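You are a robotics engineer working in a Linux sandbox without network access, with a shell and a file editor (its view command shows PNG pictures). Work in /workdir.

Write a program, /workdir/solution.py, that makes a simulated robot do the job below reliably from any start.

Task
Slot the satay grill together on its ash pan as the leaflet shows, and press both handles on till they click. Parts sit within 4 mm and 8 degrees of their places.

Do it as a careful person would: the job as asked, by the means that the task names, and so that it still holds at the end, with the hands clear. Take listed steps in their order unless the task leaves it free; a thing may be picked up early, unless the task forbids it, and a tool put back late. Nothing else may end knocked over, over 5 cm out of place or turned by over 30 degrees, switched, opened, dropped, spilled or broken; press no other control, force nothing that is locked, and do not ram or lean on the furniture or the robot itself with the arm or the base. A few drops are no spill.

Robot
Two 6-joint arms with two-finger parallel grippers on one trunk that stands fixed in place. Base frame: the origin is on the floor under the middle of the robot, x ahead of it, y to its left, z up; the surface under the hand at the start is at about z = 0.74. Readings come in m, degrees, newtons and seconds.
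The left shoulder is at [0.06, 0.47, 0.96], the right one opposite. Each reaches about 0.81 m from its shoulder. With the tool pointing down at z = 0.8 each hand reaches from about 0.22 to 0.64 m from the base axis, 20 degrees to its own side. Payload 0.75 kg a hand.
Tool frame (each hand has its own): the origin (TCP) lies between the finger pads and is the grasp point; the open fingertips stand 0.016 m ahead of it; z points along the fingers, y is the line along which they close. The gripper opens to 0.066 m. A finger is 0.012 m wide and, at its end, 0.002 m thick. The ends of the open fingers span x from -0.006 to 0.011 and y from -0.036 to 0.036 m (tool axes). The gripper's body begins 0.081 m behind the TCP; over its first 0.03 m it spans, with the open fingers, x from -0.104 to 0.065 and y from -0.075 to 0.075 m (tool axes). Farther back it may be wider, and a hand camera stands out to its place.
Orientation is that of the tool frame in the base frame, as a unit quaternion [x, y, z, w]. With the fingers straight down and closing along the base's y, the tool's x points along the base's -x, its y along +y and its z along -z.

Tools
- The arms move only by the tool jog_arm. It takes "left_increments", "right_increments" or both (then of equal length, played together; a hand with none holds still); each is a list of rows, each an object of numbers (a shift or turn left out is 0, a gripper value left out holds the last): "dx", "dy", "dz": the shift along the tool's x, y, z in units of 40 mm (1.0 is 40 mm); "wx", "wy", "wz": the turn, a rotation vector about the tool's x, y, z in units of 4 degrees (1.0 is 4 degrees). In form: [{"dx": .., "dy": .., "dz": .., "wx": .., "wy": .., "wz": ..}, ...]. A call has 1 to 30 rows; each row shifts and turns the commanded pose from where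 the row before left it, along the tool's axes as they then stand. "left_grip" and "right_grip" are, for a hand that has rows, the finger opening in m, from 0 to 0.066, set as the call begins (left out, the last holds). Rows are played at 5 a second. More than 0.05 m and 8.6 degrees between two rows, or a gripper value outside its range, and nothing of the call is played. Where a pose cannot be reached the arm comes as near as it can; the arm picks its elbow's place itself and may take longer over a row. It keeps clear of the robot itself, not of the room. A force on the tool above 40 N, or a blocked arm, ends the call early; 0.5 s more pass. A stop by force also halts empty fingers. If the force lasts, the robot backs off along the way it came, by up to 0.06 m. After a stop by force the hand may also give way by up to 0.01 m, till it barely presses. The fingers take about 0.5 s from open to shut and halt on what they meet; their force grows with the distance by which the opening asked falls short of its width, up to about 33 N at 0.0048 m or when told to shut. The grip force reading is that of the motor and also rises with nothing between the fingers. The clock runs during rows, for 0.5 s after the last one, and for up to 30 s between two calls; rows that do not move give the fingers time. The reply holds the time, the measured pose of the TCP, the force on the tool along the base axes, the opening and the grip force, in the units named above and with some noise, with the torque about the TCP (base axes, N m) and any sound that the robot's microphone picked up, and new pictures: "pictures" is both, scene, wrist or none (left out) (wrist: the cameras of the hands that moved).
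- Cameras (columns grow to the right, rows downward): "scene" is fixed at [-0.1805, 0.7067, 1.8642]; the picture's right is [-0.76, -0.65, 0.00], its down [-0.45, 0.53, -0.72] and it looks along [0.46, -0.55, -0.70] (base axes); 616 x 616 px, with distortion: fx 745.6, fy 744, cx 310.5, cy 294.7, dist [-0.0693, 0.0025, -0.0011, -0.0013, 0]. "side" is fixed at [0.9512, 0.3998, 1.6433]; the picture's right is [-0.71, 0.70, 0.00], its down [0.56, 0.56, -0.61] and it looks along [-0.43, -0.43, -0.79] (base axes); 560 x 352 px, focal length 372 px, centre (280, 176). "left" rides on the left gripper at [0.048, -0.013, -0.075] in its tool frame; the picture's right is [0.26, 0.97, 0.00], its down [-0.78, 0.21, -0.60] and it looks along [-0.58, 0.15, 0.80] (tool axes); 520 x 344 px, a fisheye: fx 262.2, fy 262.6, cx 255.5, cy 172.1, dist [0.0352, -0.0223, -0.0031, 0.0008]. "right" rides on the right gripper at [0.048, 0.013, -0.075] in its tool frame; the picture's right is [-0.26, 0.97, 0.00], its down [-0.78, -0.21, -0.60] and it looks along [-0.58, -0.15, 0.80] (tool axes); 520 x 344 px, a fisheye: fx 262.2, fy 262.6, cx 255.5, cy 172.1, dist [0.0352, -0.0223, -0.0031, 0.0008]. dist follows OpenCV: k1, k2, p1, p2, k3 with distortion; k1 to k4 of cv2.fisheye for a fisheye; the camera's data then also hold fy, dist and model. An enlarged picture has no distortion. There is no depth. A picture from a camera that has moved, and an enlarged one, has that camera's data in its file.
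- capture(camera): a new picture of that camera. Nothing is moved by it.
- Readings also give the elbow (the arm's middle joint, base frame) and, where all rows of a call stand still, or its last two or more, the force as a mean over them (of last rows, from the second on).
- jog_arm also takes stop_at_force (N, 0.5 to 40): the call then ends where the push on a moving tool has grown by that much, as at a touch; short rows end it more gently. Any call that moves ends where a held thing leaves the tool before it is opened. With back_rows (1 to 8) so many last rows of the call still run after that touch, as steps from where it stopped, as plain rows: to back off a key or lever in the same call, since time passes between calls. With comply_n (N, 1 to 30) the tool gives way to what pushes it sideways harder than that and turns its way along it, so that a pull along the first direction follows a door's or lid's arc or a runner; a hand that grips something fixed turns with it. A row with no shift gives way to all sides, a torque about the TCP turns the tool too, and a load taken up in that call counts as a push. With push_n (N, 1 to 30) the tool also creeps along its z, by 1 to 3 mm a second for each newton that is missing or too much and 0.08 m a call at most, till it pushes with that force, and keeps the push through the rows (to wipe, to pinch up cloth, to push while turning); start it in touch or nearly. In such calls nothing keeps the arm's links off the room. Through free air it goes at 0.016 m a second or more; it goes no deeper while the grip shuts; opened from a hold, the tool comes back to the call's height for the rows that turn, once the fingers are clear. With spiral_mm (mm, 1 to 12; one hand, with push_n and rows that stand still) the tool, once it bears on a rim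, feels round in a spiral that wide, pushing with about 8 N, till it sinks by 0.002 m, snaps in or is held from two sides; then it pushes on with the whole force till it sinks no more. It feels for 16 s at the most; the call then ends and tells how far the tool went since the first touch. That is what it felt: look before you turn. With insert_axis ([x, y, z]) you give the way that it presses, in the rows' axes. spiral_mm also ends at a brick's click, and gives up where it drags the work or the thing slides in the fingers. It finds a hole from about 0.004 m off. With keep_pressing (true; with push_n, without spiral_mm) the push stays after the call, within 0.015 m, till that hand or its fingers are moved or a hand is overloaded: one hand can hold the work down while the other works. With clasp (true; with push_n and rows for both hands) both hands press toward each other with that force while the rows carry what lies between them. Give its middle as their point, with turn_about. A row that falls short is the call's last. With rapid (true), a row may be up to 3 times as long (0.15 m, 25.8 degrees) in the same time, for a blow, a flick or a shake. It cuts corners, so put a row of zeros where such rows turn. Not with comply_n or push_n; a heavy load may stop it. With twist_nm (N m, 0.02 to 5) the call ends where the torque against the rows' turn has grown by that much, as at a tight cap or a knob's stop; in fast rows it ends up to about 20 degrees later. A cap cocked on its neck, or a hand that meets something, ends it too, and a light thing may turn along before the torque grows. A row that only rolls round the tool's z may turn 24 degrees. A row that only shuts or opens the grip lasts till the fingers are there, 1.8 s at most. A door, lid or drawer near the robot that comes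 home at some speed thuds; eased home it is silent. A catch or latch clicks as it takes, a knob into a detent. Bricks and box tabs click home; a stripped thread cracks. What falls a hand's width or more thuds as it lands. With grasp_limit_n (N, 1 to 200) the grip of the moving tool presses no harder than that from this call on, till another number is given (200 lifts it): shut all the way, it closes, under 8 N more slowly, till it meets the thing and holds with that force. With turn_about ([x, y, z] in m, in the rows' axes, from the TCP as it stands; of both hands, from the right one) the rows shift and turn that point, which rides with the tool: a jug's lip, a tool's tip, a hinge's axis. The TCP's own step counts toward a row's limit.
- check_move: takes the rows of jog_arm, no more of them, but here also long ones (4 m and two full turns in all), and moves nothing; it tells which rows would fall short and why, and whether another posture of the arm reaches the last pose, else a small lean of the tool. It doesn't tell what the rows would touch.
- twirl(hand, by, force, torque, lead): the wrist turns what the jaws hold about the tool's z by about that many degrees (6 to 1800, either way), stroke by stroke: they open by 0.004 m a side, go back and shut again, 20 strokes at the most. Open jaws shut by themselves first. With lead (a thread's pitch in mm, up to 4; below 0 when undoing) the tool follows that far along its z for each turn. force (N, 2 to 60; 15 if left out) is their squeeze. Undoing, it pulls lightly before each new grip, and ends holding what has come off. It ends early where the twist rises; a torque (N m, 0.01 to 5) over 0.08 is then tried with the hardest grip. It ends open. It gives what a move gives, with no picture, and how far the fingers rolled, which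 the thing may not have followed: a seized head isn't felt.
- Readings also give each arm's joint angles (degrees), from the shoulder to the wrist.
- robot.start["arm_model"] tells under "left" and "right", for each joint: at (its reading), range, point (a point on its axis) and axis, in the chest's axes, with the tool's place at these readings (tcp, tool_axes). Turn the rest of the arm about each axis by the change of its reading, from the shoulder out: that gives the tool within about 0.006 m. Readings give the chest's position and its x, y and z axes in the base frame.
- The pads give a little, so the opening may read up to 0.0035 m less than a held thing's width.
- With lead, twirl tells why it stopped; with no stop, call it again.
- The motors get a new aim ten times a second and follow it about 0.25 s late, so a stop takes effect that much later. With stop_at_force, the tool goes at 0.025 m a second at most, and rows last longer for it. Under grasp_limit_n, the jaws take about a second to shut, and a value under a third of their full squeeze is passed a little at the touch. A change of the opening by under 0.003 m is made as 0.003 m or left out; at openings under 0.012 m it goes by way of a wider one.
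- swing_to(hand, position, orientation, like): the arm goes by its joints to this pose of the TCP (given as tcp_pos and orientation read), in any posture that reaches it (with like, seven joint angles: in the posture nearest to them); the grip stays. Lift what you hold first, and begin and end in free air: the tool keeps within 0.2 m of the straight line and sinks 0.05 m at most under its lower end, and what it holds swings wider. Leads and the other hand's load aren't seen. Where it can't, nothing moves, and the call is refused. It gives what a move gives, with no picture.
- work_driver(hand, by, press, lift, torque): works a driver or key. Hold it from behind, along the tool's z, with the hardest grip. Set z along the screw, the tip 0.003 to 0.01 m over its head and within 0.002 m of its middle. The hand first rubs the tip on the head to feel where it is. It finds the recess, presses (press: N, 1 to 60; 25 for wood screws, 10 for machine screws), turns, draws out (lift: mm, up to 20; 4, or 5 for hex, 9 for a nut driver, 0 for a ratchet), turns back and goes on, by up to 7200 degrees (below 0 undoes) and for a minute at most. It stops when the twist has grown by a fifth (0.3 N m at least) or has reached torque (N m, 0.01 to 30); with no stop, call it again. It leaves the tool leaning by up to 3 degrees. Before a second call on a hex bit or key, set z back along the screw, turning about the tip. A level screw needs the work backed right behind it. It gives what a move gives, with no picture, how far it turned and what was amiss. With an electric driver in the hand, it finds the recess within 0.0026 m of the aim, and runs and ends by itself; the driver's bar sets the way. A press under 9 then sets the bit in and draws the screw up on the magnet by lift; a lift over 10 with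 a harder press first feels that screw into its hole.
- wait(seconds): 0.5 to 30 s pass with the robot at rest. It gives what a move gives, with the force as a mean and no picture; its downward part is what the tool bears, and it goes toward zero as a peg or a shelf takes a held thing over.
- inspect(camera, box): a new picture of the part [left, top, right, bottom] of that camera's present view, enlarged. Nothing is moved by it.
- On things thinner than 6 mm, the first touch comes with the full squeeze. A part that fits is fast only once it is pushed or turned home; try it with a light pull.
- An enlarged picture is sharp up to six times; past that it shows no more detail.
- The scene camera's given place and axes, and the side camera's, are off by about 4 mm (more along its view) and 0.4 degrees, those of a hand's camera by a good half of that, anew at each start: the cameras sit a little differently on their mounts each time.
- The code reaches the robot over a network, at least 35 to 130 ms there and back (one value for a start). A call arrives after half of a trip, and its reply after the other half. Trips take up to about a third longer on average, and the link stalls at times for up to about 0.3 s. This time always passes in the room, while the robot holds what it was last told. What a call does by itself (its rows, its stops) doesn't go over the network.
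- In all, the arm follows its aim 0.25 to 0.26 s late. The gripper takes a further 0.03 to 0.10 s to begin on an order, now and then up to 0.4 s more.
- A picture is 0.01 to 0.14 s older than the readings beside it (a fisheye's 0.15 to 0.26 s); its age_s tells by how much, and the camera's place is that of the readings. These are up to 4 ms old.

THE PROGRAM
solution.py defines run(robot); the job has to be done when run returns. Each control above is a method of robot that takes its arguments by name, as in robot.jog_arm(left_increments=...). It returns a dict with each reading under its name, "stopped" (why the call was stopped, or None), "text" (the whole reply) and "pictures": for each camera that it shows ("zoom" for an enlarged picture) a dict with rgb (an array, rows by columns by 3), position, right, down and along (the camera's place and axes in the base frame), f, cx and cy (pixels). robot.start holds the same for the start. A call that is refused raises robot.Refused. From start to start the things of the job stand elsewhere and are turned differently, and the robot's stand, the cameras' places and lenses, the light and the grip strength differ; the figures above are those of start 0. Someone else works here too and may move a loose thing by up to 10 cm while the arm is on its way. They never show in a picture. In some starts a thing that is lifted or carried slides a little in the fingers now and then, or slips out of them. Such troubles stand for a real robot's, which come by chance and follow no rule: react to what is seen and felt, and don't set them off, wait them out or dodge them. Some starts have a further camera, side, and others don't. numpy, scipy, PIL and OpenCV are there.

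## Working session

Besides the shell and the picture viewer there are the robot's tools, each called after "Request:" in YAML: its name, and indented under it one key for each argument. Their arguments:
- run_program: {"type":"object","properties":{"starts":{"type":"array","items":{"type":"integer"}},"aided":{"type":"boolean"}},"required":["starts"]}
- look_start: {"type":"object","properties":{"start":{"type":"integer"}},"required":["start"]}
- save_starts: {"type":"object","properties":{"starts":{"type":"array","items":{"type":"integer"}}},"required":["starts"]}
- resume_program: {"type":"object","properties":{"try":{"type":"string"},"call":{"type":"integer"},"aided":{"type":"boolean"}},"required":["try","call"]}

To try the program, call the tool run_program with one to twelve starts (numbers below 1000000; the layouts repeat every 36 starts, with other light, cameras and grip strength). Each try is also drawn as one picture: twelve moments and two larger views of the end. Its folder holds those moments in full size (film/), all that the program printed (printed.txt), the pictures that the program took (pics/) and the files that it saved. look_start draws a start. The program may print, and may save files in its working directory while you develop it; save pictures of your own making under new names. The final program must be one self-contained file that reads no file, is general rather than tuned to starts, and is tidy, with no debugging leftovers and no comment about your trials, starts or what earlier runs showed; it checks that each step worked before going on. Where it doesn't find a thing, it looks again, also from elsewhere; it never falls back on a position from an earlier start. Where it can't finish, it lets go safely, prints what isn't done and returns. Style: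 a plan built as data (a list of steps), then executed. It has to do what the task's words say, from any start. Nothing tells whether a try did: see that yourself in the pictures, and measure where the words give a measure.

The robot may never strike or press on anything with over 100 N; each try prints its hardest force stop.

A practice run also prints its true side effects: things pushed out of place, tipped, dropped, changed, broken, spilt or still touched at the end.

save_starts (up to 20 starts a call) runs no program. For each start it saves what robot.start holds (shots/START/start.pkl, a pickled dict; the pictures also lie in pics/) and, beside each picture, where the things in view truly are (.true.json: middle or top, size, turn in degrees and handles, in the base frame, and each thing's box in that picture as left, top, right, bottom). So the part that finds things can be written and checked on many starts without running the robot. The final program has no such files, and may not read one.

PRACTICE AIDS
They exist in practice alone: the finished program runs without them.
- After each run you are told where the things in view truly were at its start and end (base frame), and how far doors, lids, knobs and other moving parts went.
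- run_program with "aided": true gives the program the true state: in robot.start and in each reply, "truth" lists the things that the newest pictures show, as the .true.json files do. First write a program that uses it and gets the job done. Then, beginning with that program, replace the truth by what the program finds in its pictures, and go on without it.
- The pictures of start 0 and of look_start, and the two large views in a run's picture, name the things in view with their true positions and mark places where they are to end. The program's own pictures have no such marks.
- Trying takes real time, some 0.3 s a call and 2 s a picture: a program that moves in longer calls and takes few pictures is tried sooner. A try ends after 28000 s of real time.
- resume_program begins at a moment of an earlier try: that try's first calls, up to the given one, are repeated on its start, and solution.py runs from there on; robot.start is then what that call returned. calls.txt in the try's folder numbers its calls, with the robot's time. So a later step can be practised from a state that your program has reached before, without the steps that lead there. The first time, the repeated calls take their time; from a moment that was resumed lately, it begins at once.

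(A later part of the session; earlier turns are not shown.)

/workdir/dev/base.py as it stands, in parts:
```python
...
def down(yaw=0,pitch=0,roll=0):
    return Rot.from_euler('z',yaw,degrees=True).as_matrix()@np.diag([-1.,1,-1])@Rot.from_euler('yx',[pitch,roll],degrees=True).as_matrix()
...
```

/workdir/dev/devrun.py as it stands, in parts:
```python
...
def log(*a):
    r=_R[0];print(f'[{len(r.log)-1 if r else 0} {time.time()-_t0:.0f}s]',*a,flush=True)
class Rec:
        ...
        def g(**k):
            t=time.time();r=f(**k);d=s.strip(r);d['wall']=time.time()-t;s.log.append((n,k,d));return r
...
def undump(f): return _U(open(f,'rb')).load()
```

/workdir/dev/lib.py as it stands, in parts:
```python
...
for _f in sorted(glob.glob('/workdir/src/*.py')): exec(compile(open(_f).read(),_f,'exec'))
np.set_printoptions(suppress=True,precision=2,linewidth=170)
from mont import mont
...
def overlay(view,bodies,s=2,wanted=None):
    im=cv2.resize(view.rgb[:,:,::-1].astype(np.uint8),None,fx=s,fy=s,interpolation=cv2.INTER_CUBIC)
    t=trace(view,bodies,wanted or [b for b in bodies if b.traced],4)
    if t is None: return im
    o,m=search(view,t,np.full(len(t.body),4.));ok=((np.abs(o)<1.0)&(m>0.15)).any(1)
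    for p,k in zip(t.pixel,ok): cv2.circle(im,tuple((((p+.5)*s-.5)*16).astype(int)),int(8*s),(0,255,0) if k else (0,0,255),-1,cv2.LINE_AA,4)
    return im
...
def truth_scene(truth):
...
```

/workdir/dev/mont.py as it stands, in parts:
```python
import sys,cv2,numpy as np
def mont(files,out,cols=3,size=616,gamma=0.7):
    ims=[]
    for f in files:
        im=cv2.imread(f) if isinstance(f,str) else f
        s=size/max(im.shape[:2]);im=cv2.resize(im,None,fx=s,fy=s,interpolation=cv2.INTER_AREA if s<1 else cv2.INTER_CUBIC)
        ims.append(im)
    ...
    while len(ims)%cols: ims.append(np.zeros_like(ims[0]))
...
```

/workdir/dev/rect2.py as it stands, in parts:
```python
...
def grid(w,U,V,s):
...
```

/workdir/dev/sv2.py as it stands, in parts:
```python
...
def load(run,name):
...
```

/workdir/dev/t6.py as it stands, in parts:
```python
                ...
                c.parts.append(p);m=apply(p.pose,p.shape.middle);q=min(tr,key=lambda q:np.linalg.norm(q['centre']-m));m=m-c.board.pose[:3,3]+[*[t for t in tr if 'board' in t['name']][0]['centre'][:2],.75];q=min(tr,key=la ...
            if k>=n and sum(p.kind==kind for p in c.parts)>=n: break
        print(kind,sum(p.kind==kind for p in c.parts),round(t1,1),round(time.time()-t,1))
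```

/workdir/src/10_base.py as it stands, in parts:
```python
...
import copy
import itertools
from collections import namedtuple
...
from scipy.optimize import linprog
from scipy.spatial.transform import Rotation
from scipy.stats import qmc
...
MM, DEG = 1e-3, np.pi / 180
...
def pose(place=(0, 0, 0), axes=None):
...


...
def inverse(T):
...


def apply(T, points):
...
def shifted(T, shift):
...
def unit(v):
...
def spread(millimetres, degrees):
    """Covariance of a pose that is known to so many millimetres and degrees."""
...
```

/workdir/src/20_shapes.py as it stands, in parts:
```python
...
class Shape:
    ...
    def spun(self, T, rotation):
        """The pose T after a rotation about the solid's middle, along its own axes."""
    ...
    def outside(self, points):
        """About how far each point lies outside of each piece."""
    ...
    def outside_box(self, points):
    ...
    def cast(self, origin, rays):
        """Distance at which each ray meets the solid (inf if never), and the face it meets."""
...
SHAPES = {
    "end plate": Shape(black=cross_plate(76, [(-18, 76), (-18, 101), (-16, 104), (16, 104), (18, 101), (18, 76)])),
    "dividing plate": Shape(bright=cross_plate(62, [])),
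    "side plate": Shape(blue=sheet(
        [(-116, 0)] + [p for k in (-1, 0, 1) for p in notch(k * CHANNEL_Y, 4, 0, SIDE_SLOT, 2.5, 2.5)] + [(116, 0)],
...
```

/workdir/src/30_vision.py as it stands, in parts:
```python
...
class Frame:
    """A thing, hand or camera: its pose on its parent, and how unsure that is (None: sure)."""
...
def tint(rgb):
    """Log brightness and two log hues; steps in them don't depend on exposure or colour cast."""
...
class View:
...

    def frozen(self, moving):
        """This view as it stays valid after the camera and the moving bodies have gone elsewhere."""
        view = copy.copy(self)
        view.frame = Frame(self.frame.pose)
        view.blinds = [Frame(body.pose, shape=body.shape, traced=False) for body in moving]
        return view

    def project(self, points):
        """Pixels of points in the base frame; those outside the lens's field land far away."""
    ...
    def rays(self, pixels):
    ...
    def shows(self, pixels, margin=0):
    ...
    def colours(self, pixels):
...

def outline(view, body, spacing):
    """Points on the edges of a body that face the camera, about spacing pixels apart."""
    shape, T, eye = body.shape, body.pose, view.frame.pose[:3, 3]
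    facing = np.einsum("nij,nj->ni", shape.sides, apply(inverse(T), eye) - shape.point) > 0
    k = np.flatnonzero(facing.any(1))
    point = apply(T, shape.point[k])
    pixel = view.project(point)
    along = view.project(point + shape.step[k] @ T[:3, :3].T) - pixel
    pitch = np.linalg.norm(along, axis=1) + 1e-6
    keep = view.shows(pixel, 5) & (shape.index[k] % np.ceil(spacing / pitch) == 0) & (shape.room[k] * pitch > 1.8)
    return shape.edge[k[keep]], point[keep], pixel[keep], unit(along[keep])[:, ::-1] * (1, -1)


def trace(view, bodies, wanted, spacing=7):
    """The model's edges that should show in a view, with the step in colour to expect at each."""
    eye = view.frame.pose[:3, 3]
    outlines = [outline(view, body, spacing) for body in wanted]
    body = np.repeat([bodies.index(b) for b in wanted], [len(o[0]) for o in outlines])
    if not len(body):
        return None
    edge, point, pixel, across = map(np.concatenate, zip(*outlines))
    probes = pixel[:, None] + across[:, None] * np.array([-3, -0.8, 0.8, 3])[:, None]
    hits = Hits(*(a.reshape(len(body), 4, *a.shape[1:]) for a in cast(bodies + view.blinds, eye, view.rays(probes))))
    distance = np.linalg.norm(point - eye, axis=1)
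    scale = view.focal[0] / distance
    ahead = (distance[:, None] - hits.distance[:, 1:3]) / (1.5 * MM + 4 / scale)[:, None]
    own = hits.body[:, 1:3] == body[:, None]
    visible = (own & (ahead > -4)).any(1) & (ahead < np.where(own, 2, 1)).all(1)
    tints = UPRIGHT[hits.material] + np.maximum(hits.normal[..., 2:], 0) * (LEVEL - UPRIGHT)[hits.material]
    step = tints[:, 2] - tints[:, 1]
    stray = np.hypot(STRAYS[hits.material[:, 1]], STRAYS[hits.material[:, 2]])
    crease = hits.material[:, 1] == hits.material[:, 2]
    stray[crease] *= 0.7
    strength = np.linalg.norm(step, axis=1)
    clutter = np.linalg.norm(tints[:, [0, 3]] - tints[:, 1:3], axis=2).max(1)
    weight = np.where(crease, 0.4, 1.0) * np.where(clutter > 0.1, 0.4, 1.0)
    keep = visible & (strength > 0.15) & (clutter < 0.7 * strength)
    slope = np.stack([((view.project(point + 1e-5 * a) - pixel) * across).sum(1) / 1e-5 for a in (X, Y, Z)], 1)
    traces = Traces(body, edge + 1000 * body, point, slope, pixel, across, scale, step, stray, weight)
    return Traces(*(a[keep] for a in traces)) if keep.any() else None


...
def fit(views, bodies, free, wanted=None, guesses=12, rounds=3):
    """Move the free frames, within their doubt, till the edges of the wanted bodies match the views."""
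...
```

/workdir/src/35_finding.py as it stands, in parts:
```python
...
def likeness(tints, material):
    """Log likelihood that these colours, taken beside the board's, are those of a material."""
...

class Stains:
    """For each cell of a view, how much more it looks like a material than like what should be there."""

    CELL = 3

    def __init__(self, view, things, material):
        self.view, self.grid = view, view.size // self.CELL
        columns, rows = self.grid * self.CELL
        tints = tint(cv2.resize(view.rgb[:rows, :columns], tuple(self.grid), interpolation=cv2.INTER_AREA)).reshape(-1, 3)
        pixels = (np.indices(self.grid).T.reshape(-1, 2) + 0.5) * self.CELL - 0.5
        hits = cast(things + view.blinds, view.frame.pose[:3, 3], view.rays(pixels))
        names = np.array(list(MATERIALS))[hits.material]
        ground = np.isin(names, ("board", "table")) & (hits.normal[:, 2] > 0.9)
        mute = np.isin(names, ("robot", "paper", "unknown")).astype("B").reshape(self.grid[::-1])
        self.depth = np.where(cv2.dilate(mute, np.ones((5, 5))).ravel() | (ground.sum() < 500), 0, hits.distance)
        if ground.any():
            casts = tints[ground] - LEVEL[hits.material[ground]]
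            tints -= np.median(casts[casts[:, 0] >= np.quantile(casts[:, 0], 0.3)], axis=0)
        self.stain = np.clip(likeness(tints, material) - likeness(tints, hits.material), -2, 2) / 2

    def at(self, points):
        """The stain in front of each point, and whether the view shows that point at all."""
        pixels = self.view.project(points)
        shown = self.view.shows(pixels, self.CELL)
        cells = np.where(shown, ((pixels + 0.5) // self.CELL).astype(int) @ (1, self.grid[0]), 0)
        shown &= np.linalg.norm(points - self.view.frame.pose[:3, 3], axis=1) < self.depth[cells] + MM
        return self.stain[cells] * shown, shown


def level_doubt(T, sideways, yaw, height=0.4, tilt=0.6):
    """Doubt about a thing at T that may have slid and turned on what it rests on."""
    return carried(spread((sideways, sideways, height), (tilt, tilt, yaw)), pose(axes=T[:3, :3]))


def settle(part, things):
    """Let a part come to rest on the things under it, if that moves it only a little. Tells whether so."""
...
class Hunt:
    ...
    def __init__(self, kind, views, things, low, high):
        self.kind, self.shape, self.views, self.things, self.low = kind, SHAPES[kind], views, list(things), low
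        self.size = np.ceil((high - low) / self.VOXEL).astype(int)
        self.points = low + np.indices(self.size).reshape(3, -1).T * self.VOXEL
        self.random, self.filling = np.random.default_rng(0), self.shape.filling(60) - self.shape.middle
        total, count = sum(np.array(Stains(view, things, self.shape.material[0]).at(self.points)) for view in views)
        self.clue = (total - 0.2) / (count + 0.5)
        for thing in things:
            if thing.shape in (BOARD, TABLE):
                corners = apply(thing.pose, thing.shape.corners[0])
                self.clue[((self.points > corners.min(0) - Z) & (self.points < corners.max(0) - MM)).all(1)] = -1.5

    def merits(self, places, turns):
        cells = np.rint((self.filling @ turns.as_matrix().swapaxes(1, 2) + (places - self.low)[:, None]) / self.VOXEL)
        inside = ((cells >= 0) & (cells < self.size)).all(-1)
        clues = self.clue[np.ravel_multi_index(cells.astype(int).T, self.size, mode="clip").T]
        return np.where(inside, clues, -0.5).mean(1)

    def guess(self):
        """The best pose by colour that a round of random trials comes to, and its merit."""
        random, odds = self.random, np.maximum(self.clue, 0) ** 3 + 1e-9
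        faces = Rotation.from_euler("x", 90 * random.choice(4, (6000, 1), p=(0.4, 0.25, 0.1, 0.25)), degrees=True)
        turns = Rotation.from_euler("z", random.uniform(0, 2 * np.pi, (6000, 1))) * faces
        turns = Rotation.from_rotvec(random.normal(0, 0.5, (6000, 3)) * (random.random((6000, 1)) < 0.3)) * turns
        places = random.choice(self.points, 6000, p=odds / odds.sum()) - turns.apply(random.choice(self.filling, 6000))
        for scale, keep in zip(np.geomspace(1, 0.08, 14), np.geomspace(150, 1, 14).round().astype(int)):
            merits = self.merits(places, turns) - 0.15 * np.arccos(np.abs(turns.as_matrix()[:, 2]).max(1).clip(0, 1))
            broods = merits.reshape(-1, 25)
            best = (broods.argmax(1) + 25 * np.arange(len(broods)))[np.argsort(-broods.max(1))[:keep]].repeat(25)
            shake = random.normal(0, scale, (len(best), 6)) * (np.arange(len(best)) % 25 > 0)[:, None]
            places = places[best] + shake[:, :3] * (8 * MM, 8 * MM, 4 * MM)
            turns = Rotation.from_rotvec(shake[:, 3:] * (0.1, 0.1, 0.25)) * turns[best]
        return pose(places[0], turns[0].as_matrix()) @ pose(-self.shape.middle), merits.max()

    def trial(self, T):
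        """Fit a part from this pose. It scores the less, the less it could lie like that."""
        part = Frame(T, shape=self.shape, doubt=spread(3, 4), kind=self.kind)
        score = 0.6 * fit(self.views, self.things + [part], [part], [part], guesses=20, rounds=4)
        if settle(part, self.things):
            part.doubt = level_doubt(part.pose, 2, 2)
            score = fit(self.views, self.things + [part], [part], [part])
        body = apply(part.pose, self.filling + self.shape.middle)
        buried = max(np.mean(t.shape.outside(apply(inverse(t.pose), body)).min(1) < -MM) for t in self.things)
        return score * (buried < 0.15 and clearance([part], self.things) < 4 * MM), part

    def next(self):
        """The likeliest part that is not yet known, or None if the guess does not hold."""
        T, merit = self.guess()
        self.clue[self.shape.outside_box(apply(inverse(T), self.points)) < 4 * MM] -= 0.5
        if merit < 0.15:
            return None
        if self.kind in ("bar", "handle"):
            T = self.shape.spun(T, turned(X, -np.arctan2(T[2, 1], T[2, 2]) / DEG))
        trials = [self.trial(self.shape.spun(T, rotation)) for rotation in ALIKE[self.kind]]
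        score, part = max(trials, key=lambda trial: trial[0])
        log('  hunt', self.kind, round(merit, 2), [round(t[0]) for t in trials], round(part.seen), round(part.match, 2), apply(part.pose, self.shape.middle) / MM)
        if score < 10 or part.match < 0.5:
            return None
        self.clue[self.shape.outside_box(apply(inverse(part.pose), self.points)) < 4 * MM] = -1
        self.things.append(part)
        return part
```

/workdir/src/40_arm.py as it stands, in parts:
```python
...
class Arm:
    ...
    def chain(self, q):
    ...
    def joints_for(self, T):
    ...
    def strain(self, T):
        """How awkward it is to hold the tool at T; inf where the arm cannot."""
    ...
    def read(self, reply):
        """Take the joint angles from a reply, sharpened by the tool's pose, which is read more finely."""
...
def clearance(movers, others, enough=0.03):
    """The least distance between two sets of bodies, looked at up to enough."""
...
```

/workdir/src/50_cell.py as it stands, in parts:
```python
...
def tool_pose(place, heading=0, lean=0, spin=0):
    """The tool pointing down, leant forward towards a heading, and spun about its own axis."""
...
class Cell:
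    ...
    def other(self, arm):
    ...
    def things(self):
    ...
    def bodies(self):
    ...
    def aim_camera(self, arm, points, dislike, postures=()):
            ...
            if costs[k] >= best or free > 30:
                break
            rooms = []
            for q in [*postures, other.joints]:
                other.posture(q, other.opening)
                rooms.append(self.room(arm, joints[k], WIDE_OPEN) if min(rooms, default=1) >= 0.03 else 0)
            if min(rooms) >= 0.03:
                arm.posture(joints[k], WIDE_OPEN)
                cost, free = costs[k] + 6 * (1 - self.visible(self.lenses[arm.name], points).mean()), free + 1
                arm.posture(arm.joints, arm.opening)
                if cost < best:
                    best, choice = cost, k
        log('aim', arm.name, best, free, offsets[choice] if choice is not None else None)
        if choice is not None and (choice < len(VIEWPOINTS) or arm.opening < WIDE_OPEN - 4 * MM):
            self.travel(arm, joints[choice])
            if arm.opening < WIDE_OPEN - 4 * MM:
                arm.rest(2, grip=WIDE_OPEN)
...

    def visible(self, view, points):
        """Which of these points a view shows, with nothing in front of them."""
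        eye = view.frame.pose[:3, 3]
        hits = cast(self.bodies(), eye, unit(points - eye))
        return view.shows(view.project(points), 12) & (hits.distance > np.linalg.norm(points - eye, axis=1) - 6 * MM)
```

```bash
cd /workdir; python3 - <<'E'
s=open('/workdir/src/35_finding.py').read()
a=s.index('class Stains:');b=s.index('def level_doubt')
s=s[:a]+'''class Stains:
    """For each cell of a view, how much more it looks like a material than like what should be there."""

    CELL = 3

    def __init__(self, view, things, material, points):
        self.eye, self.grid = view.frame.pose[:3, 3], view.size // self.CELL
        columns, rows = self.grid * self.CELL
        tints = tint(cv2.resize(view.rgb[:rows, :columns], tuple(self.grid), interpolation=cv2.INTER_AREA)).reshape(-1, 3)
        self.rays = view.rays((np.indices(self.grid).T.reshape(-1, 2) + 0.5) * self.CELL - 0.5)
        hits = cast(things + view.blinds, self.eye, self.rays)
        names = np.array(list(MATERIALS))[hits.material]
        ground = np.isin(names, ("board", "table")) & (hits.normal[:, 2] > 0.9)
        if ground.any():
            casts = tints[ground] - LEVEL[hits.material[ground]]
            tints -= np.median(casts[casts[:, 0] >= np.quantile(casts[:, 0], 0.3)], axis=0)
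        self.stain = (np.clip(likeness(tints, material) - likeness(tints, hits.material), -2, 2) / 2).astype("f")
        depth = np.where(self.grown(np.isin(names, ("robot", "paper", "unknown")), 5), 0, hits.distance)
        pixels = view.project(points)
        self.shown = view.shows(pixels, self.CELL) & (ground.sum() > 500)
        self.cells = np.where(self.shown, ((pixels + 0.5) // self.CELL) @ (1, self.grid[0]), 0).astype("i")
        self.shown &= np.linalg.norm(points - self.eye, axis=1) < depth[self.cells] + MM

    def grown(self, mask, cells):
        return cv2.dilate(mask.astype("B").reshape(self.grid[::-1]), np.ones((cells, cells))).ravel() > 0

    def explain(self, part):
        """Wipe out the stain that a part accounts for."""
        self.stain[self.grown(cast([part], self.eye, self.rays).body == 0, 3)] = -0.2

    def before_points(self):
        return self.stain[self.cells] * self.shown


'''+s[b:]
a=s.index('        total, count = sum(');b=s.index('    def merits(')
s=s[:a]+'''        self.stains = [Stains(view, things, self.shape.material[0], self.points) for view in views]
        self.penalty = np.zeros(len(self.points))
        for thing in things:
            if thing.shape in (BOARD, TABLE):
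                corners = apply(thing.pose, thing.shape.corners[0])
                self.penalty[((self.points > corners.min(0) - Z) & (self.points < corners.max(0) - MM)).all(1)] = 1

'''+s[b:]
s=s.replace('''    def merits(self, places, turns):''','''    def merits(self, clue, places, turns):''').replace("clues = self.clue[np.ravel","clues = clue[np.ravel").replace("self.merits(places, turns)","self.merits(clue, places, turns)")
s=s.replace('''        random, odds = self.random, np.maximum(self.clue, 0) ** 3 + 1e-9''','''        clue = (sum(s.before_points() for s in self.stains) - 0.2) / (sum(s.shown for s in self.stains) + 0.5) - self.penalty
        random, odds = self.random, np.maximum(clue, 0) ** 3 + 1e-9''')
s=s.replace("self.clue[self.shape.outside_box(apply(inverse(T), self.points)) < 4 * MM] -= 0.5","self.penalty[self.shape.outside_box(apply(inverse(T), self.points)) < 4 * MM] += 0.3")
s=s.replace('''        self.clue[self.shape.outside_box(apply(inverse(part.pose), self.points)) < 4 * MM] = -1
''','''        for stains in self.stains:
            stains.explain(part)
''')
s=s.replace("height=0.4, tilt=0.6","height=0.1, tilt=0.2")
s=s.replace("part.doubt = level_doubt(part.pose, 2, 2)","part.doubt = level_doubt(part.pose, 2, 2) + spread(0.05, 0.05)")
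open('/workdir/src/35_finding.py','w').write(s)
E
python3 dev/t6.py h 13 17 3 5 7 10 | paste -sd' ' | sed 's/\[0 [0-9]*s\]/\n/g; s/  */ /g' | sed 's/charcoal grate//;s/wooden handle//;s/grill bar//;s/\[ *[0-9.]\{5,\} [-0-9. ]* 7[0-9.]* *\]//' | grep -E 'bar|handle [0-9] '
```

```text
 hunt handle 0.8 [76, 84] 52 0.74   [ 2.56 0.54 -0.01] tilt 90 [-0.05 89.95] handle 2 2.1 3.1 
 hunt bar 0.74 [165] 83 0.89   [ 1.15 0.08 -0.23] tilt 0 [ 0.27 -0.1 ] 
 hunt bar 0.72 [118] 65 0.85   [ 1.75 0.18 -0.11] tilt 0 [-0.09 0.1 ] 
 hunt bar 0.63 [65] 37 0.9   [ 0.78 -0.6 -0.21] tilt 0 [-0.34 -0.02] 
 hunt bar 0.46 [66] 51 0.74   [ 1.17 -1.57 -0.3 ] tilt 180 [-0.23 0.02] 
 hunt bar 0.45 [67] 43 0.8   [ 2.41 -0.67 -0.67] tilt 16 [-4.38 15.59] bar 5 1.8 3.9 start 17 12 
 hunt handle 0.75 [75, 115] 62 0.91   [ 1.73 -0.56 -0.07] tilt 90 [ 0.05 89.94] handle 2 2.0 3.2 
 hunt bar 0.77 [122] 57 0.95   [ 0.79 -0.1 -0.16] tilt 0 [0.14 0.08] 
 hunt bar 0.78 [166] 92 0.89   [ 1.18 -0.25 -0.47] tilt 0 [ 0.01 -0.08] 
 hunt bar 0.81 [171] 81 0.95   [ 0.58 -0.03 -0.21] tilt 0 [-0.18 0.11] 
 hunt bar 0.39 [41] 47 0.77   [ 3.4 -3.87 -6.94] tilt 26 [5.74 6.59] 
 hunt bar 0.46 [99] 61 0.85   [ 0.9 -0.3 0.2] tilt 17 [-5.96 15.99] bar 5 2.1 4.1 start 3 12 
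 hunt handle 0.64 [53, 51] 26 0.95   [-0.2 -0.95 -0.03] tilt 0 [-0.02 -0.02] handle 2 2.1 3.3 
 hunt bar 0.76 [50] 36 0.75   [-0.2 -0.88 -0.28] tilt 0 [0.1 0.04] 
 hunt bar 0.75 [38] 31 0.72   [-0.44 -1.24 -0.19] tilt 0 [-0.07 0.02] 
 hunt bar 0.72 [64] 41 0.79   [ 0.03 -0.5 -0.11] tilt 0 [ 0.01 -0.03] 
 hunt bar 0.64 [48] 29 0.85   [ 0.12 -0. -0.18] tilt 0 [ 0.1 -0.03] 
 hunt bar 0.58 [85] 51 0.86   [-0.02 -0.05 -0.18] tilt 0 [0.37 0.02] bar 5 2.1 4.0 start 5 12 
 hunt handle 0.17 [0, 0] 73 0.18  handle 2 1.8 3.4 
 hunt bar 0.72 [42] 54 0.47  
 hunt bar 0.7 [53] 24 1.0   [ 1.21 -0.25 -0.02] tilt 0 [0.03 0.05] 
 hunt bar 0.68 [31] 14 0.97   [ 1.28 -0.71 -0.04] tilt 0 [ 0.02 -0. ] 
 hunt bar 0.63 [0] 77 0.37  
 hunt bar 0.66 [47] 32 0.71   [ 0.97 -0.51 -0.04] tilt 0 [ 0.12 -0.02] 
 hunt bar 0.59 [32] 72 0.44  
 hunt bar 0.44 [0] 71 0.32  
 hunt bar 0.36 [0] 85 0.37  bar 3 2.1 5.1 start 7 12 
 hunt handle 0.79 [150, 115] 83 0.88   [ 3.3 0.25 -0.34] tilt 19 [-18.37 -0.18] handle 2 1.9 3.1 
 hunt bar 0.73 [198] 102 0.91   [ 2.08 -0.26 -0.4 ] tilt 0 [0.11 0.09] 
 hunt bar 0.72 [176] 84 0.94   [ 1.81 -0.12 -0.21] tilt 0 [0.06 0.07] 
 hunt bar 0.71 [178] 81 0.99   [ 1.29 -0.13 -0.17] tilt 0 [-0.02 -0.09] 
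 hunt bar 0.73 [180] 91 0.94   [ 2.44 -0.32 -0.44] tilt 0 [0.11 0.05] 
 hunt bar 0.6 [115] 56 0.94   [ 1.3 -0.81 -0.21] tilt 0 [0.04 0.06] bar 5 2.1 4.6 start 10 12 
 hunt handle 0.86 [173, 120] 90 0.92   [ 1.88 -0.41 -0.11] tilt 0 [-0.04 0.01] handle 2 1.9 3.1 
 hunt bar 0.77 [128] 57 1.0   [ 0.9 -0.11 -0.19] tilt 0 [-0.1 -0.06] 
 hunt bar 0.75 [175] 77 0.98   [ 1.22 0.13 -0.09] tilt 0 [-0.02 -0.08] 
 hunt bar 0.63 [59] 43 0.73   [ 1.77 0.57 -0.12] tilt 0 [ 0.15 -0.04] 
 hunt bar 0.59 [105] 55 0.9   [ 2.31 -0.45 -0.14] tilt 0 [0.02 0.01] 
 hunt bar 0.56 [0] 63 0.52  
 hunt bar 0.57 [78] 62 0.64   [ 1.35 -1.04 -0.18] tilt 0 [-0.14 0.01] bar 5 2.0 4.5
```

```bash
cd /workdir; cat > src/60_grips.py <<'E'
# ------------------------------------------------------------------------------ grips

Grips = namedtuple("Grips", "poses widths costs")
FINGERTIP, FINGER_HALF_WIDTH = np.array([3, 0, 16.5]) * MM, 6.0
# The gripper as balls in the tool's x-z plane: x, z and radius.
BALLS = np.array([(3, 9, 9), (0, -15, 17), (0, -48, 30), (0, -95, 42), (48, -90, 30), (-72, -114, 42),
                  (0, -160, 40), (0, -205, 48)]) * MM


def face_grips(shape, points):
    """Grips on a plate's faces at these points, from every side on which its edge is near."""
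    for (x, z), lean in itertools.product(points, range(-180, 180, 10)):
        T = tool_pose((x * MM, 0, z * MM), 0, lean)
        tip, behind = shape.outside(apply(T, np.outer((13, -42), Z * MM))).min(1)
        if tip < 0.1 * MM and behind > 2.5 * MM:
            yield T, 3, 0


def tip_grips(points, leans, heading, width, cost=0.0):
    """Grips that bring the lower corner of the fingertips to the height of these points."""
    for (x, z), lean in itertools.product(points, leans):
        height = z + FINGER_HALF_WIDTH * abs(np.sin(lean * DEG))
        yield tool_pose((x * MM, 0, height * MM), heading, lean) @ pose(-FINGERTIP * Z), width, cost


def end_grips(shape, width, cost):
    """Grips on both ends of a block, from all round."""
    for lean in range(-180, 180, 15):
        yield tool_pose(shape.middle, 90, lean) @ pose(-12 * MM * Z), width, cost


def collect(kind, *lists):
    """Each grip with the hand either way round. It costs the more, the harder the part's weight turns it."""
    rows = [(T @ flip @ pose(-FINGERTIP * X), width * MM, cost)
            for T, width, cost in itertools.chain(*lists) for flip in HALF_TURNS]
    poses, widths, costs = map(np.array, zip(*rows))
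    offsets = (poses @ pose(8 * MM * Z))[:, 0, 3]
    return Grips(poses, widths, costs + (offsets * (WEIGHTS[kind] + 1) / 0.13) ** 2)


def mirrored(*points):
    return sorted({(s * x, z) for x, z in points for s in SIGNS})


GRIPS = {kind: collect(kind, *lists) for kind, lists in {
    "end plate": [face_grips(SHAPES["end plate"], mirrored((0, 93), (9, 93), (31, 64), (52, 28), (0, 11)))],
    "dividing plate": [face_grips(SHAPES["dividing plate"], mirrored((0, 52), (15, 52), (31, 52), (52, 28), (0, 11)))],
    "side plate": [face_grips(SHAPES["side plate"], mirrored((0, 55), (18, 57), (36, 55), (54, 57), (72, 55)))],
    "grate": [tip_grips([(0, 28)], range(-50, 51, 5), 0, 4), tip_grips([(0, 29)], range(-50, 51, 5), 90, 28, 1.0)],
    "bar": [tip_grips(mirrored((0, 1.4), (14, 1.4), (28, 1.4), (48, 1.4)), range(-56, 57, 8), 0, 8)],
    "handle": [tip_grips([(0, 6)], range(-48, 49, 6), 0, 22), end_grips(SHAPES["handle"], 60, 4.0)],
}.items()}


def way_out(tools):
    """The direction nearest to straight up in which open fingers come off a part."""
    across = tools[..., :3, 1]
    return unit(Z - across * across[..., 2:] - 0.05 * tools[..., :3, 2] * np.abs(across[..., 2:]))


def crowding(first, second):
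    """For each pair out of two stacks of grips on one part, how much the two hands are in each other's way."""
    a, b = (np.einsum("nij,bj->nbi", poses[:, :3], np.c_[np.insert(BALLS[:, :2], 1, 0, 1), np.ones(len(BALLS))])
            for poses in (first, second))
    room = np.min([cdist(a[:, i], b[:, j]) - BALLS[i, 2] - BALLS[j, 2]
                   for i, j in itertools.product(range(len(BALLS)), repeat=2)], 0)
    return np.where(room > 6 * MM, (12 * MM / np.maximum(room, MM)) ** 2, np.inf)


Hold = namedtuple("Hold", "arm part where grip width opening")


class Holds:
    """What it costs one arm to hold a part at each of some poses (rows) by each of some grips (columns).

    At first only the arm's reach is counted. Whether the hand has room is checked on demand.
    """

    def __init__(self, cell, arm, part, grips, places, surcharges, rises):
        self.cell, self.arm, self.part, self.grips, self.places = cell, arm, part, grips, np.array(places)
        tools = (self.places[:, None] @ grips.poses).reshape(-1, 4, 4)
        raised = tools.copy()
        raised[:, :3, 3] += way_out(tools) * np.repeat(rises * np.ones(len(places)), len(grips.poses))[:, None]
        lowest = (tools[:, 2, [0, 2]] @ BALLS[:, :2].T - BALLS[:, 2])[:, 3:].min(1) + tools[:, 2, 3] - BOARD_TOP
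        costs = np.maximum(arm.strain(tools), arm.strain(raised)) + 1.5 * (1 + tools[:, 2, 2])
        costs += np.where(lowest > 0, np.maximum(1 - lowest / 0.06, 0) * 2, np.inf)
        self.costs = costs.reshape(len(places), -1) + np.reshape(surcharges, (-1, 1)) + grips.costs / 2
        self.openings = {}

    def confirm(self, row, column):
        """Tells whether this cost already takes the room into account; from now on it does."""
        if (row, column) in self.openings:
            return True
        cell, arm, place, width = self.cell, self.arm, self.places[row], self.grips.widths[column]
        q = arm.joints_for(place @ self.grips.poses[column])
        bulk = [body for body in arm.gripper + arm.links if body not in arm.tips]
        gone = [self.part] + cell.other(arm).gripper + cell.other(arm).links
        self.openings[row, column], surcharge = None, np.inf
        room = min(cell.room(arm, q, min(width + 14 * MM, WIDE_OPEN), gone + arm.tips, 15 * MM), clearance(
            [Frame(self.grips.poses[column], shape=PALM)], [Frame(pose(), shape=self.part.shape)]))
        if room > 4 * MM:
            for play, least, price in ((22, 0.7, 0), (14, 0.7, 0.4), (9, 0.7, 1.2), (5, 0.5, 4), (4, -2, 12)):
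                opening = min(width + play * MM, WIDE_OPEN)
                if cell.room(arm, q, opening + play * MM / 4, gone + bulk, 2 * MM) > least * MM:
                    self.openings[row, column], surcharge = opening, price + (6 * MM / room) ** 2
                    break
        self.costs[row, column] += surcharge
        return False

    def best(self, column):
        return self, self.costs[:, column].argmin(), column

    def hold(self, row, column):
        return Hold(self.arm, self.part, self.places[row], self.grips.poses[column], self.grips.widths[column],
                    self.openings[row, column])


# Ways to get a part from its source to its seat. Each gives its least cost and the holds along it.

def directly(source, seat):
    costs = source.costs.min(0) + seat.costs.min(0)
    return costs.min(), [source.best(costs.argmin()), seat.best(costs.argmin())]


def hand_to_hand(source, crowded, seat):
    costs = source.costs.min(0)[:, None] + crowded + seat.costs.min(0)
    first, second = np.unravel_index(costs.argmin(), costs.shape)
    return costs.min() + 2.5, [source.best(first), seat.best(second)]


def by_the_board(source, down, up, seat):
    there, onward = source.costs.min(0) + down.costs, up.costs + seat.costs.min(0)
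    costs = there.min(1) + onward.min(1)
    spot = costs.argmin()
    first, second = there[spot].argmin(), onward[spot].argmin()
    return costs.min() + 2.5, [source.best(first), (down, spot, first), (up, spot, second), seat.best(second)]


def cheapest(ways):
    """The holds along the cheapest of these ways, each given as a function and its arguments."""
    queue = [(0, k) for k in range(len(ways))]
    while queue and queue[0][0] < 80:
        _, k = heapq.heappop(queue)
        cost, entries = ways[k][0](*ways[k][1:])
        if cost < 80 and (not queue or cost <= queue[0][0]) and all(table.confirm(*at) for table, *at in entries[::-1]):
            log('way', ways[k][0].__name__, round(cost, 1), [(t.arm.name[0], int(r), round(t.costs[r, c], 1), int(np.degrees(np.arccos(-(t.places[r] @ t.grips.poses[c])[2, 2]))), (t.grips.poses[c][[0, 2], 3] / MM).round().tolist(), round(t.grips.widths[c] / MM), round(t.openings[r, c] / MM), len(t.openings)) for t, r, c in entries])
            return [table.hold(*at) for table, *at in entries]
        heapq.heappush(queue, (cost, k))
    return None


E
sed -i 's/^import itertools/import heapq\nimport itertools/; s/^from scipy.spatial.transform/from scipy.spatial.distance import cdist\nfrom scipy.spatial.transform/' src/10_base.py
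sed -i "s/np.set_printoptions(suppress=True,/np.set_printoptions(legacy='1.25',suppress=True,/" dev/lib.py
python3 -c "
import sys;sys.path.insert(0,'dev')
from lib import *
print({k:len(g.poses) for k,g in GRIPS.items()});g=GRIPS['end plate'];t=time.time();c=crowding(g.poses,g.poses);print(time.time()-t,np.isfinite(c).mean())"
```

```text
{'end plate': 280, 'dividing plate': 300, 'side plate': 266, 'grate': 84, 'bar': 210, 'handle': 82}
0.0642545223236084 0.4839540816326531
```

```bash
cd /workdir; cat > dev/t8.py <<'E'
import sys;sys.path.insert(0,'/workdir/dev')
from lib import *
c,V,tr=undump('/workdir/runs/007_start5/survey.pkl');c.leaflet=Frame(pose((.3,0,0)),c.board,LEAFLET,traced=False)
tr=pickle.load(open(f'/workdir/runs/007_start5/log.pkl','rb'))[0][2]['truth'];B=truth_scene(tr);d=c.board.pose[:3,3]-B[0].pose[:3,3]+[.001,0,0]
for b in B[8:]: b.local=shifted(b.local,d)
mont([overlay(v,c.things()+B[8:],1.5) for v in (V[0],V[3])],'/workdir/v/a.jpg',2,780,1)
E
python3 dev/t8.py; grep -E 'sight|errors|fixed' runs/007_start5/printed.txt
```

```text
[7 18s] fixed camera scene [(68, 0.95), (6, 0.85), (8, 0.62), (199, 0.94)]
[10 20s] fixed camera side [(38, 0.97), (0, 0.0), (63, 0.96), (130, 0.97)]
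[22 38s]   sight 52 0.82 [-1.92 -8.06 -0.79  2.53 -2.67 -2.59]
[22 39s]   sight 40 0.94 [ 2.72  4.24  2.37 -0.25 -0.76 -0.29]
[22 39s]   sight 29 0.87 [-0.62 -0.13 -0.14  0.26  0.17  0.22]
[22 39s]   sight 23 0.81 [ 0.24 -0.19  0.15 -0.1  -0.    0.01]
[22 39s]   sight 18 0.85 [-0.42  0.26  0.31  0.03 -0.12 -0.1 ]
[22 39s]   sight 13 0.93 [ 0.05 -0.24 -0.42 -0.1  -0.   -0.  ]
[22 39s] errors [ 1.16  0.23 -0.31 -3.93 -1.79  0.83] [-4.59 -8.42 -0.5  -0.26 -0.09  0.06] [-0.18  0.09 -0.12  0.14 -0.03  0.01]
```

View /workdir/v/a.jpg

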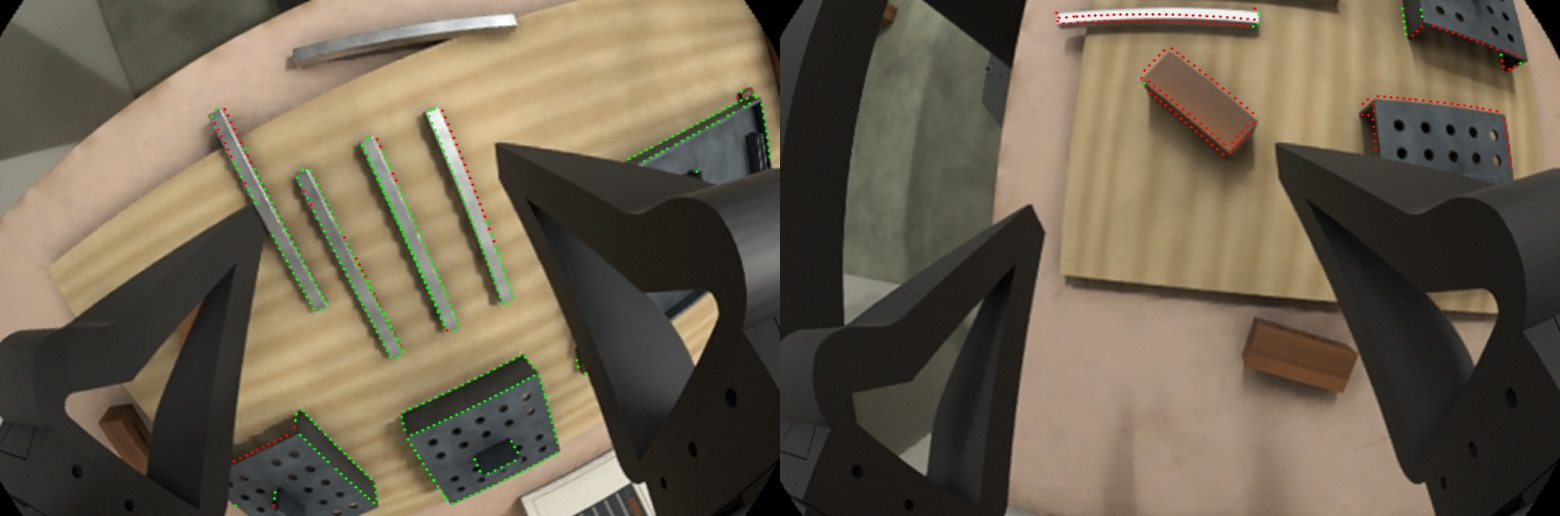

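```bash
cd /workdir; python3 - <<'E'
s=open('/workdir/src/30_vision.py').read()
s=s.replace('def frozen(self, moving):','def frozen(self, moving, doubt):').replace("view.frame = Frame(self.frame.pose)","view.frame = Frame(self.frame.pose, doubt=doubt)")
s=s.replace("(strength > 0.15)","(strength > 0.13)")
open('/workdir/src/30_vision.py','w').write(s)
s=open('/workdir/src/35_finding.py').read()
a=s.index('    def trial(self');b=s.index('        body = apply(part.pose')
s=s[:a]+'''    def match(self, part):
        """Fit a part to the views; these may give a little."""
        views = [view.frozen(view.blinds, view.frame.doubt) for view in self.views
                 if view.shows(view.project(part.pose[:3, 3]), -40)]
        return fit(views, self.things + [part], [part] + [view.frame for view in views], [part], guesses=20, rounds=4)

    def trial(self, T):
        """Fit a part from this pose. It scores the less, the less it could lie like that."""
        part = Frame(T, shape=self.shape, doubt=spread(3, 4), kind=self.kind)
        score = 0.6 * self.match(part)
        if settle(part, self.things):
            part.doubt = level_doubt(part.pose, 2, 2)
            score = self.match(part)
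'''+s[b:]
s+='''def slot_shade(view, bodies, T):
    """How much darker a handle's underside is along its middle, were the handle at T; nan if it doesn't show."""
    eye = view.frame.pose[:3, 3]
    points = apply(T, np.stack(np.meshgrid(np.arange(-15, 16, 5), np.arange(-8, 9), 0), -1)[:, :, 0] * MM)
    if unit(eye - T[:3, 3]) @ T[:3, 2] > -0.35 or visible(view, bodies, points[4:-4].reshape(-1, 3)).mean() < 0.8:
        return np.nan
    profile = np.convolve(np.median(tint(view.colours(view.project(points)))[..., 0], axis=1), np.ones(2) / 2, "valid")
    return max(min(profile[:k].max(), profile[k:].max()) - profile[k] for k in range(4, len(profile) - 4))


'''
open('/workdir/src/35_finding.py','w').write(s)
s=open('/workdir/src/30_vision.py').read()
s=s.replace('''def outline(view''','''def visible(view, bodies, points):
    """Which of these points a view shows, with nothing in front of them."""
    eye = view.frame.pose[:3, 3]
    hits = cast(bodies + view.blinds, eye, unit(points - eye))
    return view.shows(view.project(points), 12) & (hits.distance > np.linalg.norm(points - eye, axis=1) - 6 * MM)


def outline(view''')
open('/workdir/src/30_vision.py','w').write(s)
s=open('/workdir/src/50_cell.py').read()
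s=s[:s.index('    def visible(self')]+'\n'
s=s.replace("self.visible(self.lenses[arm.name], points)","visible(self.lenses[arm.name], self.bodies(), points)")
open('/workdir/src/50_cell.py','w').write(s)
s=open('/workdir/dev/t6.py').read()
s=s.replace("    V={'a'","    for k,v in enumerate(V): v.frame.doubt=spread(1.5,.3) if k<4 else spread(.7,.01)\n    V={'a'")
s=s.replace("            if k>=n and","            if p and kind=='handle': print('SLOT',np.array([[slot_shade(v,c.things(),p.shape.spun(p.pose,r)) for v in V] for r in ROLLS]).round(2).tolist())\n            if k>=n-1 and")
open('/workdir/dev/t6.py','w').write(s)
E
python3 dev/t6.py h 13 17 3 5 7 10 | paste -sd' ' | sed 's/\[0 [0-9]*s\]/\n/g; s/  */ /g; s/nan,\? \?//g' | sed 's/charcoal grate//;s/wooden handle//;s/grill bar//;s/\[ *[0-9.]\{5,\} [-0-9. ]* 7[0-9.]* *\]//' | grep -E 'bar|handle' | cut -c1-250
```

```text
 hunt handle 0.82 [151, 111] 70 0.97   [ 2.12 -0.26 -0.01] tilt 0 [0.01 0. ] SLOT [[], [-0.0, ], [0.0, 0.0, 0.0, 0.0], []] 
 hunt handle 0.8 [89, 100] 50 0.95   [ 2.56 0.1 -0.01] tilt 90 [ 0.02 89.98] SLOT [[0.26, 0.22], [0.0, 0.0, 0.01], [], []] handle 2 2.1 3.3 
 hunt bar 0.75 [187] 83 0.99   [ 1.11 0.1 -0.02] tilt 0 [ 0.1 -0.11] 
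 hunt bar 0.72 [140] 63 1.0   [ 1.71 -0.27 -0.03] tilt 0 [-0.07 0.08] 
 hunt bar 0.62 [78] 37 0.94   [ 0.71 -0.6 -0.01] tilt 0 [-0.05 -0.04] 
 hunt bar 0.47 [82] 50 0.85   [ 0.97 -1.35 -0.02] tilt 180 [-0.05 -0. ] 
 hunt bar 0.48 [81] 44 0.93   [ 2.23 -0.91 -0.42] tilt 16 [-4.51 15.55] bar 5 2.2 3.9 start 17 12 
 hunt handle 0.79 [118, 95] 57 0.93   [ 1.7 -0.79 -0.16] tilt 16 [ -9.57 -12.55] SLOT [[], [], [0.0, 0.0, 0.01], [0.0, 0.0]] 
 hunt handle 0.75 [87, 124] 62 0.96   [ 1.89 -0.43 0. ] tilt 90 [ 0. 90.] SLOT [[], [0.0, 0.01, 0.0], [0.6, ], []] handle 2 1.0 1.6 
 hunt bar 0.79 [183] 81 0.97   [ 0.37 0.02 -0.01] tilt 0 [-0.02 0.12] 
 hunt bar 0.79 [129] 57 0.99   [ 0.22 -0.05 -0.02] tilt 0 [0.14 0.09] 
 hunt bar 0.77 [161] 82 0.87   [ 0.39 0.01 -0. ] tilt 0 [ 0.26 -0.12] 
 hunt bar 0.47 [98] 58 0.88   [ 0.87 -0.41 0.12] tilt 17 [-5.96 15.98] 
 hunt bar 0.37 [43] 48 0.77   [ 1.81 -1.53 -3.58] tilt 26 [-5.49 -8.43] bar 5 1.3 3.5 start 3 12 
 hunt handle 0.69 [49, 41] 26 0.9   [-0.55 -1.35 -0.43] tilt 13 [-10.85 -6.72] SLOT [[], [], [0.0, ], [0.01, ]] 
 hunt handle 0.64 [54, 53] 26 0.95   [-0.25 -0.83 0. ] tilt 0 [-0.01 -0. ] SLOT [[], [], [0.01, ], [0.0, ]] handle 2 1.9 2.9 
 hunt bar 0.77 [60] 36 0.76   [-0.37 -0.55 -0.01] tilt 0 [-0.04 0.01] 
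 hunt bar 0.75 [48] 31 0.75   [-0.45 -1.26 -0. ] tilt 0 [-0.03 0.01] 
 hunt bar 0.73 [83] 45 0.87   [-0.11 -1.44 -0.01] tilt 0 [ 0.06 -0.05] 
 hunt bar 0.66 [55] 29 0.85   [ 0.11 0.37 -0.01] tilt 0 [ 0.04 -0.01] 
 hunt bar 0.61 [92] 49 0.91   [-0.07 0.98 -0.01] tilt 0 [0.15 0.05] bar 5 1.9 3.4 start 5 12 
 hunt handle 0.85 [159, 120] 80 0.88   [ 2.07 -1.9 -0.01] tilt 0 [-0.05 0.04] SLOT [[], [], [0.02, 0.02, 0.01, 0.0, 0.01], [0.0, 0.0, 0.0]] 
 hunt handle 0.85 [122, 156] 77 0.94   [ 2.81 -1.94 -0.01] tilt 90 [-0.06 89.91] SLOT [[], [0.05, 0.05, 0.05, 0.05], [0.75, 0.69, 0.69], []] handle 2 2.0 3.3 
 hunt bar 0.74 [70] 55 0.65   [ 0.25 -1.63 -0.02] tilt 0 [ 0.09 -0. ] 
 hunt bar 0.71 [53] 24 1.0   [ 1.5 -0.24 -0. ] tilt 0 [-0.02 -0.04] 
 hunt bar 0.7 [32] 14 0.98   [ 1.17 -0.24 -0.01] tilt 0 [0. 0.] 
 hunt bar 0.66 [62] 32 0.95   [ 0.87 -0.5 -0.01] tilt 0 [ 0.09 -0.02] 
 hunt bar 0.47 [0] 78 0.3  
 hunt bar 0.42 [0] 72 0.39  
 hunt bar 0.33 [33] 20 0.87   [ 0.27 -1.08 -0.26] tilt 20 [ 4.28 -21.34] bar 5 2.0 4.5 start 7 12 
 hunt handle 0.85 [149, 106] 70 0.99   [ 2.92 -0.58 -0. ] tilt 0 [-0.01 0.06] SLOT [[], [-0.02, ], [0.0, 0.01, 0.01, 0.01, 0.0], []] 
 hunt handle 0.8 [153, 120] 82 0.88   [ 3.24 0.36 -0.23] tilt 19 [-18.42 -0.17] SLOT [[], [], [0.0, 0.0, 0.01], [0.01, 0.0, 0.0]] handle 2 2.0 3.3 
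 hunt bar 0.75 [212] 102 0.92   [ 1.99 -0.04 -0.02] tilt 0 [0.1 0.09] 
 hunt bar 0.71 [180] 84 0.94   [ 1.79 -0.05 -0.01] tilt 0 [0.09 0.07] 
 hunt bar 0.7 [173] 82 0.92   [ 2.31 -0.03 -0.02] tilt 0 [0.1 0.07] 
 hunt bar 0.74 [184] 81 0.99   [1.17 0.08 0. ] tilt 0 [-0.01 -0.09] 
 hunt bar 0.62 [119] 55 0.95   [ 1.18 -0.71 -0.01] tilt 0 [0. 0.06] bar 5 1.9 4.2 start 10 12 
 hunt handle 0.87 [207, 183] 99 0.93   [1.92 0.27 0.01] tilt 0 [-0.02 0.02] SLOT [[], [0.0, 0.0, 0.0], [0.02, 0.01, 0.01, 0.01, 0.02], []] 
 hunt handle 0.87 [180, 129] 90 0.95   [ 1.89 -0.34 0.01] tilt 0 [0.01 0. ] SLOT [[], [], [0.0, 0.0, 0.0, 0.0, 0.0], [0.0, ]] handle 2 1.9 3.1 
 hunt bar 0.75 [172] 76 0.98   [ 1.16 0.07 -0.01] tilt 0 [-0.09 -0.08] 
 hunt bar 0.74 [132] 57 1.0   [ 0.8 0.01 -0.01] tilt 0 [-0.06 -0.08] 
 hunt bar 0.61 [108] 54 0.9   [ 2.35 -0.53 -0.01] tilt 0 [ 0.04 -0.01] 
 hunt bar 0.6 [68] 44 0.78   [ 1.88 0.72 -0.01] tilt 0 [ 0.15 -0.03] 
 hunt bar 0.54 [85] 61 0.66   [ 1.13 -0.77 -0.02] tilt 0 [-0.09 -0. ] bar 5 1.7 4.0
```

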